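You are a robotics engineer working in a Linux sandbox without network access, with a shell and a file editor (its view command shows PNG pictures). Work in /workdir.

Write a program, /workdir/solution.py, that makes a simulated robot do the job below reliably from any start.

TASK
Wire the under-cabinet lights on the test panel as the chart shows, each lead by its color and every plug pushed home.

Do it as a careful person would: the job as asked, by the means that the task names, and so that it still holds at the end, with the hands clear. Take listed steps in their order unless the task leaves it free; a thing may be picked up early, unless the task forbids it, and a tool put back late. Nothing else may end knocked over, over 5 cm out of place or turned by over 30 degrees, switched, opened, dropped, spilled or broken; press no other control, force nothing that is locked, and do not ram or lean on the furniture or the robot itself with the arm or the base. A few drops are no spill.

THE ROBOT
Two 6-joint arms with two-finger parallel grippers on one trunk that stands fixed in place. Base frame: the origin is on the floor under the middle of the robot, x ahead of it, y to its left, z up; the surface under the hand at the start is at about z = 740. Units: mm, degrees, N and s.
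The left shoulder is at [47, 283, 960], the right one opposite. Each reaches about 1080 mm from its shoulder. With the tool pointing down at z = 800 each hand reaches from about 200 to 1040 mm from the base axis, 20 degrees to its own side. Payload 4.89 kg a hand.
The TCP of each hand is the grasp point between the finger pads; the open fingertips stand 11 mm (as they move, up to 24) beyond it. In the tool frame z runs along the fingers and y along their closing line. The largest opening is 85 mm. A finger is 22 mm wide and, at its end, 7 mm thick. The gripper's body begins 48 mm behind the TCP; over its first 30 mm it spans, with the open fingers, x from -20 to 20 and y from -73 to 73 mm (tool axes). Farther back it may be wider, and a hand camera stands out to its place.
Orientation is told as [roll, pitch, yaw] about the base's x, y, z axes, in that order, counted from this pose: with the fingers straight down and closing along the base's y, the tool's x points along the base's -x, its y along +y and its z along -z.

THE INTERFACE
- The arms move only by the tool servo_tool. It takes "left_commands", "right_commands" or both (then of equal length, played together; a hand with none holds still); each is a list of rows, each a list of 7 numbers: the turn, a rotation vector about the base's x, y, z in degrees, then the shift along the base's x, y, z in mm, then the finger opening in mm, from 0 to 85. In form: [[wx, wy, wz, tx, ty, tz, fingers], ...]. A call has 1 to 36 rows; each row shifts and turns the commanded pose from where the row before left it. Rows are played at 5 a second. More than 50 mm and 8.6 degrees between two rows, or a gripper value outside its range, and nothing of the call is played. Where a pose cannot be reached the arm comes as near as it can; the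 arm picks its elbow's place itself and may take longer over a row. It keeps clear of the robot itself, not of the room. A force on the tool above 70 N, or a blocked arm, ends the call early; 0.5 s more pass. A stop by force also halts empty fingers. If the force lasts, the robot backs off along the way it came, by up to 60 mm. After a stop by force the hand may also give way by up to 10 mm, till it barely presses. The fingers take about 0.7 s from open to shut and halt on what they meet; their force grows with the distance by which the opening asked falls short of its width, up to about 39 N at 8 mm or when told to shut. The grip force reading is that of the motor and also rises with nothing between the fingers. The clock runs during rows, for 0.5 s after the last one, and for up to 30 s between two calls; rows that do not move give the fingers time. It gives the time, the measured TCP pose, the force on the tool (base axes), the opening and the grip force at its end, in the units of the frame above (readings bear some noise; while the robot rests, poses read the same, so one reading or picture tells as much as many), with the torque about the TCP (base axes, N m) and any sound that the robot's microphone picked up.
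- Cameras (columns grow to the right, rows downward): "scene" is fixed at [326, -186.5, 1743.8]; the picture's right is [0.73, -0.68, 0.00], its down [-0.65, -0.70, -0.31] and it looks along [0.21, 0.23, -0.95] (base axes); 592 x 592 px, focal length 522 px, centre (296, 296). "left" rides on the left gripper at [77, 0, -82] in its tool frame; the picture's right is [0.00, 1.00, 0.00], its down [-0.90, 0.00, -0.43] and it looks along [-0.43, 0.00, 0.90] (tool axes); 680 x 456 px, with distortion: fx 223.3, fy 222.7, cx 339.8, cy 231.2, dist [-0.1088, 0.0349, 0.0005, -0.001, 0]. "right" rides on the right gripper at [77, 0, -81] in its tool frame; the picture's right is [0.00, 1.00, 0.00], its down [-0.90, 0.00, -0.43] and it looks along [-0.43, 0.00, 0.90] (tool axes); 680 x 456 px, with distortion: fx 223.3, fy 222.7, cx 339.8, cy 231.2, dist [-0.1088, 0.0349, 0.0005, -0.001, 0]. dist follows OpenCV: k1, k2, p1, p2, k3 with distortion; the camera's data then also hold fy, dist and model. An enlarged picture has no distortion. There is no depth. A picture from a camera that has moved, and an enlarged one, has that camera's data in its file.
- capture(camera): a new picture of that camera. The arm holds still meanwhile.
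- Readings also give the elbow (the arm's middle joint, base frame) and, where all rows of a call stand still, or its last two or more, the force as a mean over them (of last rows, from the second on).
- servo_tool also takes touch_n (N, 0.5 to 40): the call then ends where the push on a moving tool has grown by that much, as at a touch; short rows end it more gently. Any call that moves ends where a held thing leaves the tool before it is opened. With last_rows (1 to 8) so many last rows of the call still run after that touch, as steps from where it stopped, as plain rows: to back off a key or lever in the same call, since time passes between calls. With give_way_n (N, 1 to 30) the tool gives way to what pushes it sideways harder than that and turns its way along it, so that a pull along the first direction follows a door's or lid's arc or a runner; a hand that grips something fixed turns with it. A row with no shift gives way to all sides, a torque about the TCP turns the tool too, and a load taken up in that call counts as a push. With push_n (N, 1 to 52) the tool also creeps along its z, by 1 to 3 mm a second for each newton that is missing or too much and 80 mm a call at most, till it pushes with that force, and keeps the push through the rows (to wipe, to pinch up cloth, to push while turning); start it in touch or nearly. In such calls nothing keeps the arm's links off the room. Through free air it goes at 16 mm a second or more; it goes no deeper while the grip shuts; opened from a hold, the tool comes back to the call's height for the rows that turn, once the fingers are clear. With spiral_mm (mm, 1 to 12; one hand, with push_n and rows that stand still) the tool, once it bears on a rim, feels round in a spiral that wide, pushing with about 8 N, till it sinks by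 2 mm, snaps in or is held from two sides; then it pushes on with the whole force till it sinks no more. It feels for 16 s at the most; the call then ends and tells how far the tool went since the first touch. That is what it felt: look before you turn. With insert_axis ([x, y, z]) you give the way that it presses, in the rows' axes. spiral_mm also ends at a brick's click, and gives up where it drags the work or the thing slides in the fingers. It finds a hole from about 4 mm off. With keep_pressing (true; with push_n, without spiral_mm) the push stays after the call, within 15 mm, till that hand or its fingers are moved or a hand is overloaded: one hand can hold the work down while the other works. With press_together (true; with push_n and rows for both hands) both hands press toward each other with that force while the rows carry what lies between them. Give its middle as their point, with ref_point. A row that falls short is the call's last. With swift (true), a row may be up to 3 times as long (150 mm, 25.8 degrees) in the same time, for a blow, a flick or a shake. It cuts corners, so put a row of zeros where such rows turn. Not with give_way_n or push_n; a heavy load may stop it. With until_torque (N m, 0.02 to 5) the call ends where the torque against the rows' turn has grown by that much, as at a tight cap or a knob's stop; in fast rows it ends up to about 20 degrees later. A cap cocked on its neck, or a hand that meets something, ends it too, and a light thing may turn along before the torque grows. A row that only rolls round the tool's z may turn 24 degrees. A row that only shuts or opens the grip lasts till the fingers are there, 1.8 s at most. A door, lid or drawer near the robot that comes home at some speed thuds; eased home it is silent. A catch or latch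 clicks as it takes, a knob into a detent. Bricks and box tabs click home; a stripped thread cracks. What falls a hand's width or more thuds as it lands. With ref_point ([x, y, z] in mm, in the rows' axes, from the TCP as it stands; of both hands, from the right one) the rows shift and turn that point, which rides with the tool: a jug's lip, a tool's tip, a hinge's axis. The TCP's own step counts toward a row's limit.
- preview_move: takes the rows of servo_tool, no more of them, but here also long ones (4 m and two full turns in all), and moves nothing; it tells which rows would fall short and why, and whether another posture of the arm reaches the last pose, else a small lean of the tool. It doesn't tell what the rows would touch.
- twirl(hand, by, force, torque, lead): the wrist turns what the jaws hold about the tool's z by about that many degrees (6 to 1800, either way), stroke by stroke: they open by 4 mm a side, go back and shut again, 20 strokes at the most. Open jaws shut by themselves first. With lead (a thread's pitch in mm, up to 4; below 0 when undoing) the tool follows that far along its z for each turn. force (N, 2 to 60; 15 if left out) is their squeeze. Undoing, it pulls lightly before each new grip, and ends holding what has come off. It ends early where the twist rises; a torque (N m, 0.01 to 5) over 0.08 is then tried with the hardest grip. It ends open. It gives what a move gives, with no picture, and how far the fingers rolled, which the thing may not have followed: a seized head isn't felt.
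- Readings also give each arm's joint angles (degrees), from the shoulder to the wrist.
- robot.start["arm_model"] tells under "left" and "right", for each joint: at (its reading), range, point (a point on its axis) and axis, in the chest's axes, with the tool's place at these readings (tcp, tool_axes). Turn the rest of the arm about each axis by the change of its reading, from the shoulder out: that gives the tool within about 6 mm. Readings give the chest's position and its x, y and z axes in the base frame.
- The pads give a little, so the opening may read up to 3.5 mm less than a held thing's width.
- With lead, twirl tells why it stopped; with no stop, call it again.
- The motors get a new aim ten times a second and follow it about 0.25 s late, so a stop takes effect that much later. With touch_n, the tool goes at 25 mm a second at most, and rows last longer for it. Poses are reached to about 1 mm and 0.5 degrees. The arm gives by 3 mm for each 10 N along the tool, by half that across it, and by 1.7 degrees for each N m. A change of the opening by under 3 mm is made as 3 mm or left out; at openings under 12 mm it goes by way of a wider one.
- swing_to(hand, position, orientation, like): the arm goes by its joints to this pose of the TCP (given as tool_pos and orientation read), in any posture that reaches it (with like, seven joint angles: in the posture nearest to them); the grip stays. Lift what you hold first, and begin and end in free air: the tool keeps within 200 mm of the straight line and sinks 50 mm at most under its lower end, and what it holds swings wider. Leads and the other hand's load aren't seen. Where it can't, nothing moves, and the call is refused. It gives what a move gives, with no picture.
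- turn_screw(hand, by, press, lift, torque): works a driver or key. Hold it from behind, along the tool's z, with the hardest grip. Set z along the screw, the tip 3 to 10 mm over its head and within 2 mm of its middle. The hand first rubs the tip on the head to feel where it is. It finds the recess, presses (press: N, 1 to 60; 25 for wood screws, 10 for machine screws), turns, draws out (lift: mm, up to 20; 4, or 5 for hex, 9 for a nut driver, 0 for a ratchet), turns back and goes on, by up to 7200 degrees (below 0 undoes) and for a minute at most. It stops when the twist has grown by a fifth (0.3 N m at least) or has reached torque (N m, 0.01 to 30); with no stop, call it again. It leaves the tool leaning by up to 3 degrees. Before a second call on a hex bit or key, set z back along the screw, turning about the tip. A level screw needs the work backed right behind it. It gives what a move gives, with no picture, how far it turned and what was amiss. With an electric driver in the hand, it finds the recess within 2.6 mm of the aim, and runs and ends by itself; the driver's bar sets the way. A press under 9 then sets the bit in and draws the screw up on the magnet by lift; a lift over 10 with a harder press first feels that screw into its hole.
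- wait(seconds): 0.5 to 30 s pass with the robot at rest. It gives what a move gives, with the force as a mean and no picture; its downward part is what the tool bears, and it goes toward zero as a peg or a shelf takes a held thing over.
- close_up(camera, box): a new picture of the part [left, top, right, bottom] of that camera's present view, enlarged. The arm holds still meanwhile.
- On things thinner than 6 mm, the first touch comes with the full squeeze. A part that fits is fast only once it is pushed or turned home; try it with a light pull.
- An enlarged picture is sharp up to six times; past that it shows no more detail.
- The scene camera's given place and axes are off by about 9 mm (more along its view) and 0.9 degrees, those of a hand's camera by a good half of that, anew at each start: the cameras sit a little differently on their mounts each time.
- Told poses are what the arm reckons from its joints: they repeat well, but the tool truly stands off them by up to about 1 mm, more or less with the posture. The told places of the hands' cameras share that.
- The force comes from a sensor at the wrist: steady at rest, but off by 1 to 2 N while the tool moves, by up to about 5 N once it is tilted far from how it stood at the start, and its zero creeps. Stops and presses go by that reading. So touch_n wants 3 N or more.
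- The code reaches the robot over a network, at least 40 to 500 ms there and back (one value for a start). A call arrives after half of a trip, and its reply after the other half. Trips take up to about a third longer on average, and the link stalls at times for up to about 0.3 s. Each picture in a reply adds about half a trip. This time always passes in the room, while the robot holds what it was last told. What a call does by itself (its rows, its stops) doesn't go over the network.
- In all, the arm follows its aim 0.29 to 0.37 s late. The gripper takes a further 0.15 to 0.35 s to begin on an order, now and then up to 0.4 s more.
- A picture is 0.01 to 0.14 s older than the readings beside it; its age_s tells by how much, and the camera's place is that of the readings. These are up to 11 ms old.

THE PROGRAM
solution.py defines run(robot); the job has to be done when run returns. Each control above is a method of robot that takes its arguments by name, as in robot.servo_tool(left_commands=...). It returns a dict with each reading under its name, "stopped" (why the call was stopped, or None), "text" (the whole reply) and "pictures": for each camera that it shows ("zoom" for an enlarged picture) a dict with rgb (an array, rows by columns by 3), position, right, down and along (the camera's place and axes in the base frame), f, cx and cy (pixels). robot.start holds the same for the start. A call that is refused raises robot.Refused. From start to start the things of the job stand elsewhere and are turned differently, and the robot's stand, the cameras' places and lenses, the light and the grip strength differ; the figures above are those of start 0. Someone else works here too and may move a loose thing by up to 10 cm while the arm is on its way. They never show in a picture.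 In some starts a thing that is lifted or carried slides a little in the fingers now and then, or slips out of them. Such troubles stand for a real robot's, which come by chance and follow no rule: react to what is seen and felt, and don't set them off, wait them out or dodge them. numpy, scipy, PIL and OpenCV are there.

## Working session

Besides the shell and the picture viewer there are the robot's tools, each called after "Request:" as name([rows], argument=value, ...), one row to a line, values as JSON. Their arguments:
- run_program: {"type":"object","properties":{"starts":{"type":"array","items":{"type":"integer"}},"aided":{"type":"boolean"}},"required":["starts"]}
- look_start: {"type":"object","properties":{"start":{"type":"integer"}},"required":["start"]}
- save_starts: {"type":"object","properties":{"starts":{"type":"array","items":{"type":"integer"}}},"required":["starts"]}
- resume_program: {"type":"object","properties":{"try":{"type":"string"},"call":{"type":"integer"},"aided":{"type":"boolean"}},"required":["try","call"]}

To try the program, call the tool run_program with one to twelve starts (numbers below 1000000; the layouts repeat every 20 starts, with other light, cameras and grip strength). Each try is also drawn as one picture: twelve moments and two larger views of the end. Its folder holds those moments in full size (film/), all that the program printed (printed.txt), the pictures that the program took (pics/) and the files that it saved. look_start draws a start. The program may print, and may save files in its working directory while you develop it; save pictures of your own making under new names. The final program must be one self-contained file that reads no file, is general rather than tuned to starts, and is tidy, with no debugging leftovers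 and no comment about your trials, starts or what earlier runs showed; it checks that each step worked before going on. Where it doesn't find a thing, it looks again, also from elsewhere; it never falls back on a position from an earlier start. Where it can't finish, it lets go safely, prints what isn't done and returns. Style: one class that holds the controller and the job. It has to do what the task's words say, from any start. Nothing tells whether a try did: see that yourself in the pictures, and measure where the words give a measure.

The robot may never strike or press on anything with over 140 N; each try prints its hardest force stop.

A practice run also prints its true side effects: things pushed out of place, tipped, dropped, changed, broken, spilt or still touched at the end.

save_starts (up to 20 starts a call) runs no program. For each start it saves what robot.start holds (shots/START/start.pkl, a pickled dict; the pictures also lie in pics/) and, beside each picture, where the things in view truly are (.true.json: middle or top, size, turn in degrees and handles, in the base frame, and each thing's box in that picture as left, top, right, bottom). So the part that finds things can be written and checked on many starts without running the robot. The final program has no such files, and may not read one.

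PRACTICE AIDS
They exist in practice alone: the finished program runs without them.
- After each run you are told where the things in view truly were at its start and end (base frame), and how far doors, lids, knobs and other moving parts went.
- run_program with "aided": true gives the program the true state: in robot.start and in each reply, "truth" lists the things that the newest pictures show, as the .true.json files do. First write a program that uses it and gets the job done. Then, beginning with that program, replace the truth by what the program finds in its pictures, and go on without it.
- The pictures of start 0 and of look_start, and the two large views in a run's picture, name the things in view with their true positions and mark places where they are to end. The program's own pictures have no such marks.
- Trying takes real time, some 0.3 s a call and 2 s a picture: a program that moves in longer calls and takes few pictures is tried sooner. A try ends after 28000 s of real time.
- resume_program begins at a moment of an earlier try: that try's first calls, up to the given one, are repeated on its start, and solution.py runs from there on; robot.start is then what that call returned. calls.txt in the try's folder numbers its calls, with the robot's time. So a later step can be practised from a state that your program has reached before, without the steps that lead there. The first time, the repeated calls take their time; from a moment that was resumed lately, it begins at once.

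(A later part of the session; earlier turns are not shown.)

View /workdir/runs/021_start67/film.png

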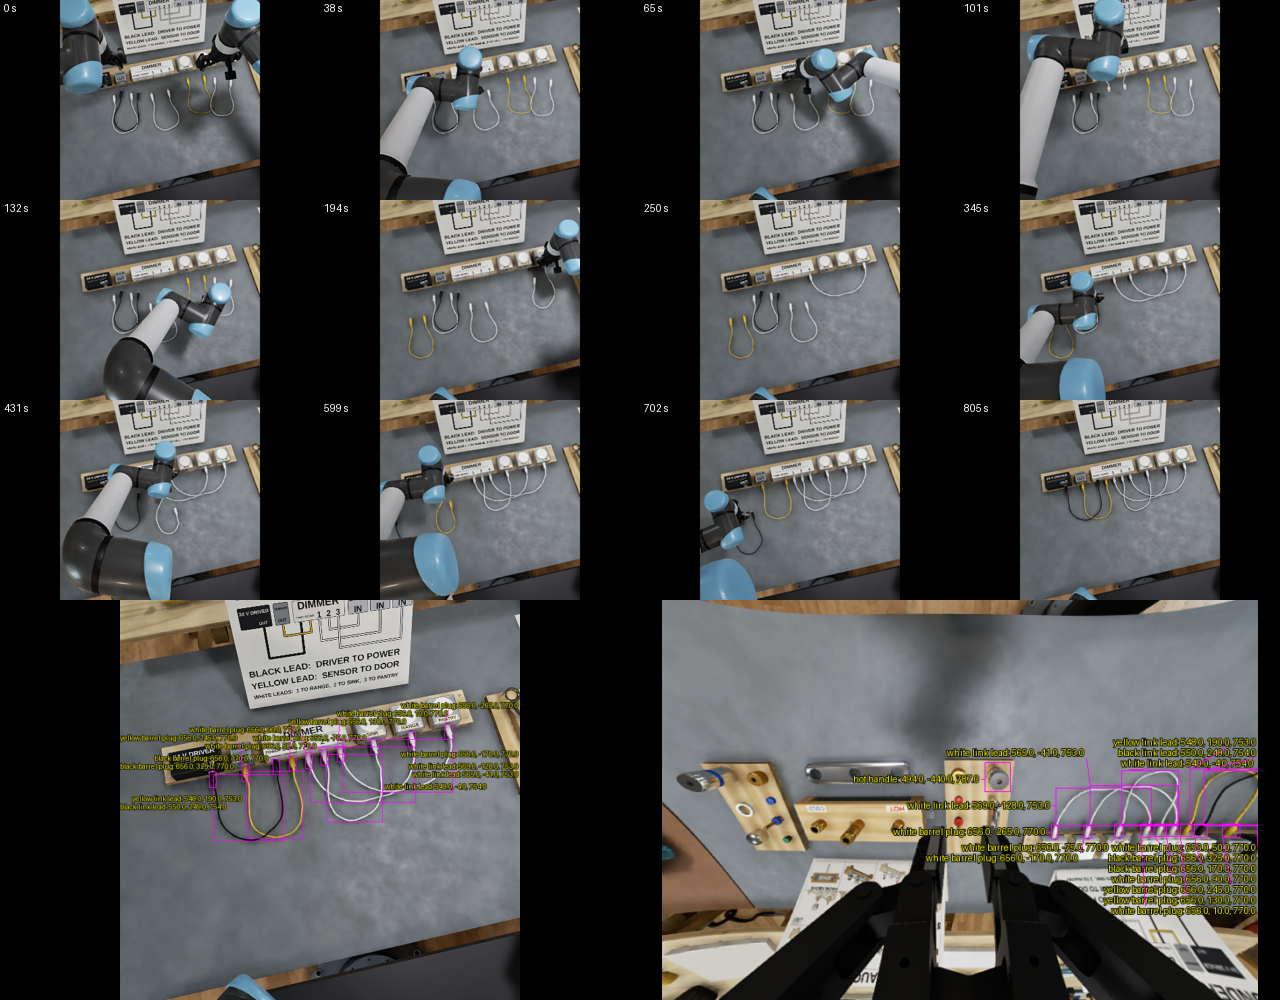

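Request:
run_program(starts=[63,64,65,66,68,69,74,78])

```text
start 63: the program ran to its end; ended at 730 s after 412 calls; force stops 0; side effects: none; picture: runs/022_start63/film.png
truly, at the start (base frame, mm): white link lead middle [503.0, 165.0, 743.0]; white barrel plug middle [617.0, 187.0, 746.0], turned -100.0 degrees; white barrel plug middle [602.0, 104.0, 746.0], turned -100.0 degrees; black link lead middle [508.0, 103.0, 742.0]; black barrel plug middle [616.0, 144.0, 746.0], turned -90.0 degrees; black barrel plug middle [615.0, 61.0, 746.0], turned -90.0 degrees; white link lead middle [476.0, -71.0, 742.0]; white barrel plug middle [555.0, 14.0, 746.0], turned -64.0 degrees; white barrel plug middle [591.0, -62.0, 746.0], turned -64.0 degrees; yellow link lead middle [454.0, -230.0, 742.0]; yellow barrel plug middle [545.0, -158.0, 746.0], turned -73.0 degrees; yellow barrel plug middle [570.0, -238.0, 746.0], turned -73.0 degrees; white link lead middle [507.0, -371.0, 742.0]; white barrel plug middle [608.0, -314.0, 746.0], turned -82.0 degrees; white barrel plug middle [620.0, -396.0, 746.0], turned -82.0 degrees; swivel spout middle [636.0, -540.0, 794.0], turned -90.0 degrees
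truly, at the end (base frame, mm): white link lead middle [549.0, -111.0, 754.0]; white barrel plug middle [656.0, -50.0, 770.0], turned -90.0 degrees; white barrel plug middle [656.0, -175.0, 770.0], turned -90.0 degrees; black link lead middle [550.0, 150.0, 754.0]; black barrel plug middle [656.0, 225.0, 770.0], turned -90.0 degrees; black barrel plug middle [656.0, 70.0, 770.0], turned -90.0 degrees; white link lead middle [565.0, -139.0, 753.0]; white barrel plug middle [656.0, -10.0, 770.0], turned -90.0 degrees; white barrel plug middle [656.0, -270.0, 770.0], turned -90.0 degrees; yellow link lead middle [549.0, 91.0, 753.0]; yellow barrel plug middle [656.0, 145.0, 770.0], turned -90.0 degrees; yellow barrel plug middle [656.0, 30.0, 770.0], turned -90.0 degrees; white link lead middle [569.0, -228.0, 752.0]; white barrel plug middle [656.0, -90.0, 770.0], turned -90.0 degrees; white barrel plug middle [656.0, -365.0, 770.0], turned -90.0 degrees; hot handle middle [494.0, -540.0, 787.0], turned -90.0 degrees

start 64: the program ran to its end; ended at 800 s after 426 calls; force stops 0; side effects: none; picture: runs/022_start64/film.png
truly, at the start (base frame, mm): white link lead middle [513.0, 162.0, 742.0]; white barrel plug middle [590.0, 232.0, 746.0], turned -73.0 degrees; white barrel plug middle [640.0, 164.0, 746.0], turned -72.0 degrees; black link lead middle [497.0, 147.0, 743.0]; black barrel plug middle [619.0, 195.0, 746.0], turned -87.0 degrees; black barrel plug middle [591.0, 103.0, 746.0], turned -86.0 degrees; white link lead middle [513.0, -42.0, 742.0]; white barrel plug middle [611.0, 18.0, 746.0], turned -79.0 degrees; white barrel plug middle [627.0, -63.0, 746.0], turned -83.0 degrees; yellow link lead middle [462.0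, -148.0, 743.0]; yellow barrel plug middle [573.0, -128.0, 746.0], turned -98.0 degrees; yellow barrel plug middle [564.0, -207.0, 746.0], turned -102.0 degrees; white link lead middle [444.0, -321.0, 742.0]; white barrel plug middle [535.0, -249.0, 746.0], turned -73.0 degrees; white barrel plug middle [560.0, -329.0, 746.0], turned -73.0 degrees; hot handle middle [494.0, -490.0, 787.0], turned -90.0 degrees
truly, at the end (base frame, mm): white link lead middle [549.0, -60.0, 753.0]; white barrel plug middle [656.0, 0.0, 770.0], turned -90.0 degrees; white barrel plug middle [656.0, -125.0, 770.0], turned -90.0 degrees; black link lead middle [550.0, 200.0, 754.0]; black barrel plug middle [656.0, 275.0, 770.0], turned -90.0 degrees; black barrel plug middle [656.0, 120.0, 770.0], turned -90.0 degrees; white link lead middle [565.0, -89.0, 753.0]; white barrel plug middle [656.0, 40.0, 770.0], turned -90.0 degrees; white barrel plug middle [656.0, -220.0, 770.0], turned -90.0 degrees; yellow link lead middle [549.0, 139.0, 753.0]; yellow barrel plug middle [656.0, 195.0, 770.0], turned -90.0 degrees; yellow barrel plug middle [656.0, 80.0, 770.0], turned -90.0 degrees; white link lead middle [569.0, -178.0, 752.0]; white barrel plug middle [656.0, -40.0, 770.0], turned -90.0 degrees; white barrel plug middle [656.0, -315.0, 770.0], turned -90.0 degrees; hot handle middle [494.0, -490.0, 787.0], turned -90.0 degrees

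start 65: the program ran to its end; ended at 820 s after 473 calls; force stops 0; side effects: none; picture: runs/022_start65/film.png
truly, at the start (base frame, mm): white link lead middle [571.0, 399.0, 742.0]; white barrel plug middle [686.0, 410.0, 746.0], turned -106.0 degrees; white barrel plug middle [663.0, 330.0, 746.0], turned -106.0 degrees; black link lead middle [616.0, 261.0, 742.0]; black barrel plug middle [728.0, 289.0, 746.0], turned -97.0 degrees; black barrel plug middle [718.0, 206.0, 746.0], turned -97.0 degrees; white link lead middle [611.0, 50.0, 742.0]; white barrel plug middle [727.0, 62.0, 746.0], turned -105.0 degrees; white barrel plug middle [705.0, -18.0, 746.0], turned -105.0 degrees; yellow link lead middle [556.0, -167.0, 742.0]; yellow barrel plug middle [634.0, -85.0, 746.0], turned -68.0 degrees; yellow barrel plug middle [673.0, -160.0, 746.0], turned -65.0 degrees; white link lead middle [537.0, -197.0, 744.0]; white barrel plug middle [651.0, -212.0, 746.0], turned -118.0 degrees; white barrel plug middle [613.0, -286.0, 746.0], turned -118.0 degrees; hot handle middle [594.0, -440.0, 787.0], turned -90.0 degrees
truly, at the end (base frame, mm): white link lead middle [648.0, -8.0, 756.0]; white barrel plug middle [756.0, 50.0, 770.0], turned -90.0 degrees; white barrel plug middle [756.0, -75.0, 770.0], turned -90.0 degrees; black link lead middle [653.0, 264.0, 756.0]; black barrel plug middle [756.0, 325.0, 770.0], turned -90.0 degrees; black barrel plug middle [756.0, 170.0, 770.0], turned -84.0 degrees; white link lead middle [669.0, -127.0, 753.0]; white barrel plug middle [756.0, 10.0, 770.0], turned -90.0 degrees; white barrel plug middle [756.0, -265.0, 770.0], turned -90.0 degrees; yellow link lead middle [649.0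, 188.0, 753.0]; yellow barrel plug middle [756.0, 245.0, 770.0], turned -90.0 degrees; yellow barrel plug middle [756.0, 130.0, 770.0], turned -90.0 degrees; white link lead middle [670.0, -37.0, 761.0]; white barrel plug middle [756.0, -170.0, 769.0], turned 88.0 degrees; white barrel plug middle [756.0, 90.0, 769.0], turned 90.0 degrees; hot handle middle [594.0, -440.0, 787.0], turned -90.0 degrees

start 66: the program ran to its end; ended at 791 s after 429 calls; force stops 0; side effects: none; picture: runs/022_start66/film.png
truly, at the start (base frame, mm): white link lead middle [502.0, 374.0, 742.0]; white barrel plug middle [618.0, 380.0, 746.0], turned -108.0 degrees; white barrel plug middle [591.0, 300.0, 746.0], turned -108.0 degrees; black link lead middle [569.0, 190.0, 742.0]; black barrel plug middle [680.0, 222.0, 746.0], turned -95.0 degrees; black barrel plug middle [673.0, 139.0, 746.0], turned -95.0 degrees; white link lead middle [553.0, 42.0, 743.0]; white barrel plug middle [662.0, 101.0, 746.0], turned -77.0 degrees; white barrel plug middle [660.0, 14.0, 746.0], turned -84.0 degrees; yellow link lead middle [599.0, -69.0, 742.0]; yellow barrel plug middle [715.0, -76.0, 746.0], turned -114.0 degrees; yellow barrel plug middle [680.0, -151.0, 746.0], turned -115.0 degrees; white link lead middle [531.0, -291.0, 742.0]; white barrel plug middle [634.0, -238.0, 746.0], turned -84.0 degrees; white barrel plug middle [643.0, -321.0, 746.0], turned -84.0 degrees; hot handle middle [594.0, -440.0, 787.0], turned -90.0 degrees
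truly, at the end (base frame, mm): white link lead middle [649.0, -11.0, 754.0]; white barrel plug middle [756.0, 50.0, 770.0], turned -90.0 degrees; white barrel plug middle [756.0, -75.0, 770.0], turned -90.0 degrees; black link lead middle [650.0, 249.0, 754.0]; black barrel plug middle [756.0, 325.0, 770.0], turned -90.0 degrees; black barrel plug middle [756.0, 170.0, 770.0], turned -90.0 degrees; white link lead middle [665.0, -40.0, 753.0]; white barrel plug middle [756.0, 90.0, 770.0], turned -90.0 degrees; white barrel plug middle [756.0, -170.0, 770.0], turned -90.0 degrees; yellow link lead middle [649.0, 190.0, 753.0]; yellow barrel plug middle [756.0, 245.0, 770.0], turned -90.0 degrees; yellow barrel plug middle [756.0, 130.0, 770.0], turned -90.0 degrees; white link lead middle [670.0, -128.0, 753.0]; white barrel plug middle [756.0, 10.0, 770.0], turned -90.0 degrees; white barrel plug middle [756.0, -265.0, 770.0], turned -90.0 degrees; hot handle middle [594.0, -440.0, 787.0], turned -90.0 degrees

start 68: the program ran to its end; ended at 726 s after 410 calls; force stops 0; side effects: none; picture: runs/022_start68/film.png
truly, at the start (base frame, mm): white link lead middle [503.0, 303.0, 742.0]; white barrel plug middle [618.0, 316.0, 746.0], turned -104.0 degrees; white barrel plug middle [597.0, 235.0, 746.0], turned -104.0 degrees; black link lead middle [483.0, 146.0, 743.0]; black barrel plug middle [593.0, 183.0, 746.0], turned -93.0 degrees; black barrel plug middle [589.0, 100.0, 746.0], turned -93.0 degrees; white link lead middle [498.0, 76.0, 742.0]; white barrel plug middle [597.0, 136.0, 746.0], turned -80.0 degrees; white barrel plug middle [612.0, 54.0, 746.0], turned -80.0 degrees; yellow link lead middle [433.0,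 -50.0, 742.0]; yellow barrel plug middle [540.0, -6.0, 746.0], turned -89.0 degrees; yellow barrel plug middle [542.0, -90.0, 746.0], turned -89.0 degrees; white link lead middle [426.0, -343.0, 742.0]; white barrel plug middle [511.0, -265.0, 746.0], turned -69.0 degrees; white barrel plug middle [541.0, -343.0, 746.0], turned -69.0 degrees; hot handle middle [494.0, -490.0, 787.0], turned -90.0 degrees
truly, at the end (base frame, mm): white link lead middle [549.0, -60.0, 754.0]; white barrel plug middle [656.0, 0.0, 770.0], turned -90.0 degrees; white barrel plug middle [656.0, -125.0, 770.0], turned -90.0 degrees; black link lead middle [550.0, 199.0, 754.0]; black barrel plug middle [656.0, 275.0, 770.0], turned -90.0 degrees; black barrel plug middle [656.0, 120.0, 770.0], turned -90.0 degrees; white link lead middle [565.0, -90.0, 753.0]; white barrel plug middle [656.0, 40.0, 770.0], turned -90.0 degrees; white barrel plug middle [656.0, -220.0, 770.0], turned -90.0 degrees; yellow link lead middle [549.0, 135.0, 753.0]; yellow barrel plug middle [656.0, 195.0, 770.0], turned -90.0 degrees; yellow barrel plug middle [656.0, 80.0, 770.0], turned -90.0 degrees; white link lead middle [569.0, -178.0, 752.0]; white barrel plug middle [656.0, -40.0, 770.0], turned -90.0 degrees; white barrel plug middle [656.0, -315.0, 770.0], turned -90.0 degrees; hot handle middle [494.0, -490.0, 787.0], turned -90.0 degrees

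start 69: the program ran to its end; ended at 808 s after 451 calls; force stops 0; side effects: none; picture: runs/022_start69/film.png
truly, at the start (base frame, mm): white link lead middle [409.0, 248.0, 742.0]; white barrel plug middle [501.0, 319.0, 746.0], turned -74.0 degrees; white barrel plug middle [525.0, 238.0, 746.0], turned -74.0 degrees; black link lead middle [455.0, 92.0, 742.0]; black barrel plug middle [543.0, 168.0, 746.0], turned -70.0 degrees; black barrel plug middle [570.0, 88.0, 746.0], turned -69.0 degrees; white link lead middle [454.0, -20.0, 744.0]; white barrel plug middle [532.0, 45.0, 746.0], turned -75.0 degrees; white barrel plug middle [587.0, -35.0, 747.0], turned -83.0 degrees; yellow link lead middle [495.0, -87.0, 743.0]; yellow barrel plug middle [611.0, -81.0, 746.0], turned -109.0 degrees; yellow barrel plug middle [583.0, -161.0, 746.0], turned -109.0 degrees; white link lead middle [472.0, -275.0, 742.0]; white barrel plug middle [585.0, -251.0, 746.0], turned -99.0 degrees; white barrel plug middle [572.0, -333.0, 746.0], turned -99.0 degrees; hot handle middle [494.0, -490.0, 787.0], turned -90.0 degrees
truly, at the end (base frame, mm): white link lead middle [565.0, -91.0, 753.0]; white barrel plug middle [656.0, 40.0, 770.0], turned -90.0 degrees; white barrel plug middle [656.0, -220.0, 770.0], turned -90.0 degrees; black link lead middle [550.0, 199.0, 754.0]; black barrel plug middle [656.0, 275.0, 770.0], turned -90.0 degrees; black barrel plug middle [656.0, 120.0, 770.0], turned -90.0 degrees; white link lead middle [549.0, -65.0, 753.0]; white barrel plug middle [656.0, 0.0, 770.0], turned -90.0 degrees; white barrel plug middle [656.0, -125.0, 770.0], turned -90.0 degrees; yellow link lead middle [549.0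, 136.0, 756.0]; yellow barrel plug middle [656.0, 80.0, 770.0], turned 90.0 degrees; yellow barrel plug middle [656.0, 195.0, 770.0], turned 90.0 degrees; white link lead middle [569.0, -177.0, 752.0]; white barrel plug middle [656.0, -40.0, 770.0], turned -90.0 degrees; white barrel plug middle [656.0, -315.0, 770.0], turned -90.0 degrees; hot handle middle [494.0, -490.0, 787.0], turned -90.0 degrees

start 74: the program ran to its end; ended at 714 s after 417 calls; force stops 0; side effects: none; picture: runs/022_start74/film.png
truly, at the start (base frame, mm): white link lead middle [473.0, 302.0, 742.0]; white barrel plug middle [560.0, 373.0, 746.0], turned -72.0 degrees; white barrel plug middle [591.0, 298.0, 746.0], turned -75.0 degrees; black link lead middle [469.0, 162.0, 742.0]; black barrel plug middle [584.0, 194.0, 746.0], turned -88.0 degrees; black barrel plug middle [569.0, 111.0, 746.0], turned -99.0 degrees; white link lead middle [494.0, -29.0, 742.0]; white barrel plug middle [600.0, 17.0, 746.0], turned -88.0 degrees; white barrel plug middle [603.0, -66.0, 746.0], turned -88.0 degrees; yellow link lead middle [455.0, -107.0, 744.0]; yellow barrel plug middle [567.0, -117.0, 746.0], turned -117.0 degrees; yellow barrel plug middle [537.0, -193.0, 746.0], turned -115.0 degrees; white link lead middle [490.0, -242.0, 742.0]; white barrel plug middle [606.0, -261.0, 746.0], turned -122.0 degrees; white barrel plug middle [561.0, -332.0, 746.0], turned -122.0 degrees; swivel spout middle [636.0, -490.0, 794.0], turned -90.0 degrees
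truly, at the end (base frame, mm): white link lead middle [566.0, -89.0, 752.0]; white barrel plug middle [656.0, 40.0, 770.0], turned -90.0 degrees; white barrel plug middle [656.0, -220.0, 770.0], turned -90.0 degrees; black link lead middle [551.0, 200.0, 754.0]; black barrel plug middle [656.0, 275.0, 770.0], turned -90.0 degrees; black barrel plug middle [656.0, 120.0, 770.0], turned -90.0 degrees; white link lead middle [570.0, -177.0, 752.0]; white barrel plug middle [656.0, -40.0, 770.0], turned -90.0 degrees; white barrel plug middle [656.0, -315.0, 770.0], turned -90.0 degrees; yellow link lead middle [548.0, 135.0, 753.0]; yellow barrel plug middle [656.0, 195.0, 770.0], turned -90.0 degrees; yellow barrel plug middle [656.0, 80.0, 770.0], turned -90.0 degrees; white link lead middle [549.0, -63.0, 753.0]; white barrel plug middle [656.0, 0.0, 770.0], turned -90.0 degrees; white barrel plug middle [656.0, -125.0, 770.0], turned -90.0 degrees; hot handle middle [494.0, -490.0, 787.0], turned -90.0 degrees

start 78: the program ran to its end; ended at 953 s after 463 calls; force stops 0; side effects: none; picture: runs/022_start78/film.png
truly, at the start (base frame, mm): white link lead middle [465.0, 149.0, 742.0]; white barrel plug middle [538.0, 238.0, 746.0], turned -61.0 degrees; white barrel plug middle [579.0, 165.0, 746.0], turned -61.0 degrees; black link lead middle [517.0, 4.0, 743.0]; black barrel plug middle [611.0, 77.0, 746.0], turned -73.0 degrees; black barrel plug middle [630.0, -5.0, 747.0], turned -72.0 degrees; white link lead middle [542.0, -76.0, 743.0]; white barrel plug middle [655.0, -50.0, 746.0], turned -98.0 degrees; white barrel plug middle [643.0, -133.0, 746.0], turned -99.0 degrees; yellow link lead middle [535.0, -260.0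, 742.0]; yellow barrel plug middle [649.0, -239.0, 746.0], turned -101.0 degrees; yellow barrel plug middle [634.0, -321.0, 746.0], turned -101.0 degrees; white link lead middle [570.0, -445.0, 742.0]; white barrel plug middle [681.0, -410.0, 746.0], turned -94.0 degrees; white barrel plug middle [676.0, -494.0, 746.0], turned -94.0 degrees; hot handle middle [544.0, -590.0, 787.0], turned -90.0 degrees
truly, at the end (base frame, mm): white link lead middle [599.0, -161.0, 753.0]; white barrel plug middle [706.0, -100.0, 770.0], turned -90.0 degrees; white barrel plug middle [706.0, -225.0, 770.0], turned -90.0 degrees; black link lead middle [601.0, 100.0, 754.0]; black barrel plug middle [706.0, 175.0, 770.0], turned -90.0 degrees; black barrel plug middle [706.0, 20.0, 770.0], turned -90.0 degrees; white link lead middle [615.0, -189.0, 753.0]; white barrel plug middle [706.0, -60.0, 770.0], turned -90.0 degrees; white barrel plug middle [706.0, -320.0, 770.0], turned -90.0 degrees; yellow link lead middle [599.0, 41.0, 753.0]; yellow barrel plug middle [706.0, 95.0, 770.0], turned -90.0 degrees; yellow barrel plug middle [706.0, -20.0, 770.0], turned -90.0 degrees; white link lead middle [620.0, -278.0, 752.0]; white barrel plug middle [706.0, -140.0, 770.0], turned -90.0 degrees; white barrel plug middle [706.0, -415.0, 770.0], turned -90.0 degrees; hot handle middle [544.0, -590.0, 787.0], turned -90.0 degrees
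```

```bash
cd /workdir; for d in runs/022_*; do echo "$d: $(wc -c < $d/printed.txt)"; done; ls runs/022_start65/pics | grep png | tail -12; tail -40 runs/022_start65/calls.txt | awk '{printf "%s:%s ", $1,$4} END {print ""}'; python - <<'E'
import glob
from PIL import Image
fs=sorted(glob.glob('/workdir/runs/022_start65/pics/*.png'))[-10:]
ims=[Image.open(f).convert('RGB') for f in fs]
ims=[i.resize((int(i.width*400/i.height),400)) for i in ims]
w=max(i.width for i in ims)
W=Image.new('RGB',(w*5,800))
for k,i in enumerate(ims): W.paste(i,((k%5)*w,(k//5)*400))
W.thumbnail((1900,900)); W.save('/tmp/m65.png')
E
```

```text
runs/022_start63: 0
runs/022_start64: 0
runs/022_start65: 0
runs/022_start66: 0
runs/022_start68: 0
runs/022_start69: 0
runs/022_start74: 0
runs/022_start78: 0
478_zoom.png
484_zoom.png
500_zoom.png
502_zoom.png
504_zoom.png
506_zoom.png
508_zoom.png
511_zoom.png
513_zoom.png
515_zoom.png
517_zoom.png
519_zoom.png
434:servo_tool 435:close_up 436:servo_tool 437:servo_tool 438:servo_tool 439:servo_tool 440:servo_tool 441:servo_tool 442:servo_tool 443:servo_tool 444:servo_tool 445:servo_tool 446:servo_tool 447:servo_tool 448:servo_tool 449:servo_tool 450:close_up 451:servo_tool 452:close_up 453:servo_tool 454:close_up 455:servo_tool 456:close_up 457:servo_tool 458:close_up 459:servo_tool 460:servo_tool 461:close_up 462:servo_tool 463:close_up 464:servo_tool 465:close_up 466:servo_tool 467:close_up 468:servo_tool 469:close_up 470:servo_tool 471:servo_tool 472:servo_tool 473:servo_tool 
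```

View /tmp/m65.png

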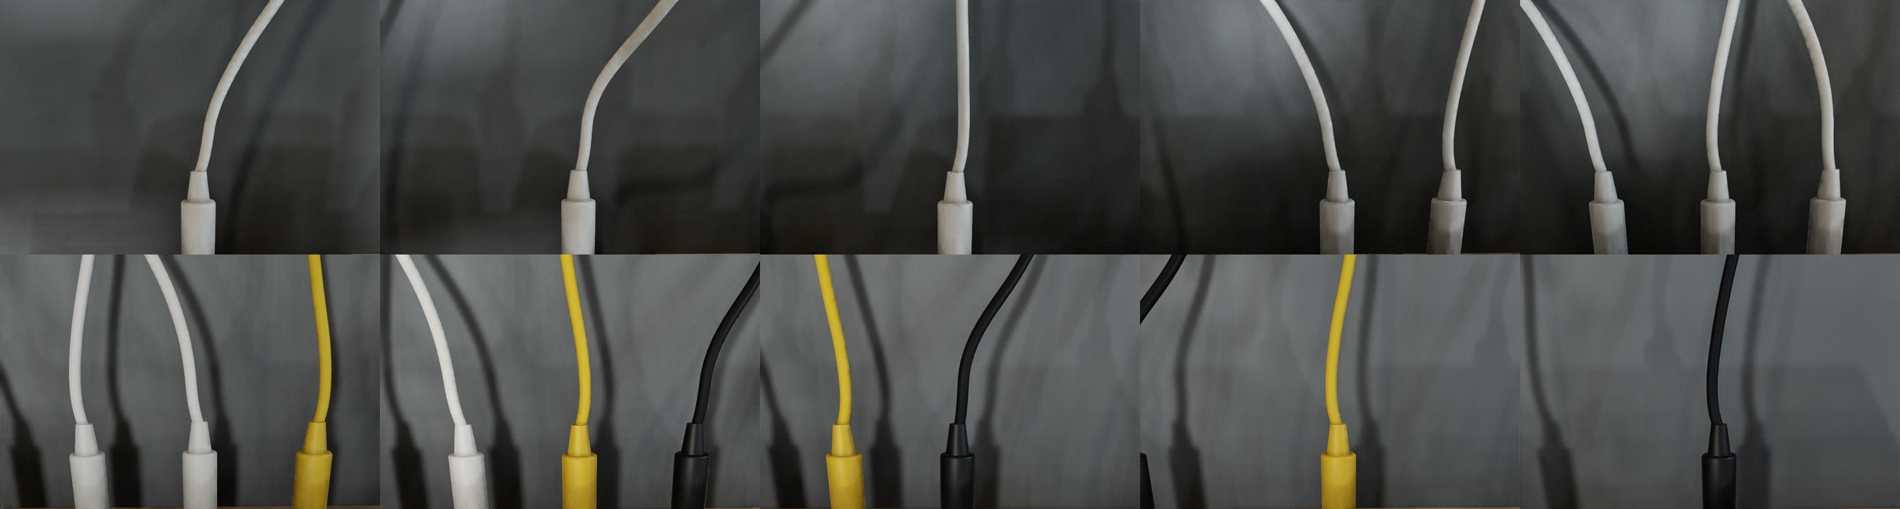

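View /workdir/runs/022_start65/film.png

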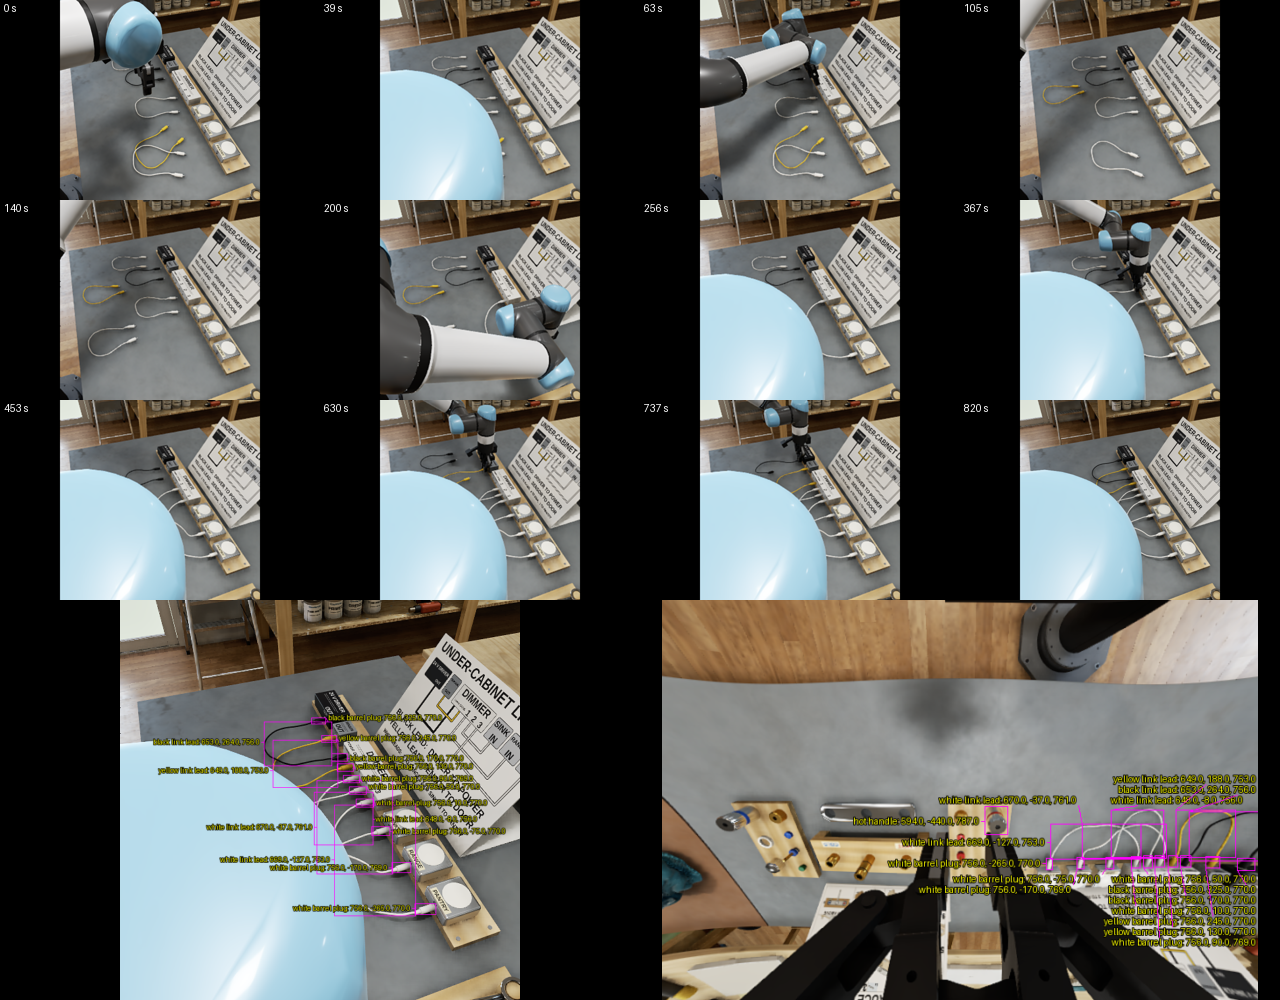

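```bash
cd /workdir; cmp solution.py dev/final_a.py && cmp solution.py runs/022_start65/solution.py && echo "final file = file that was run"
```

```text
final file = file that was run
```

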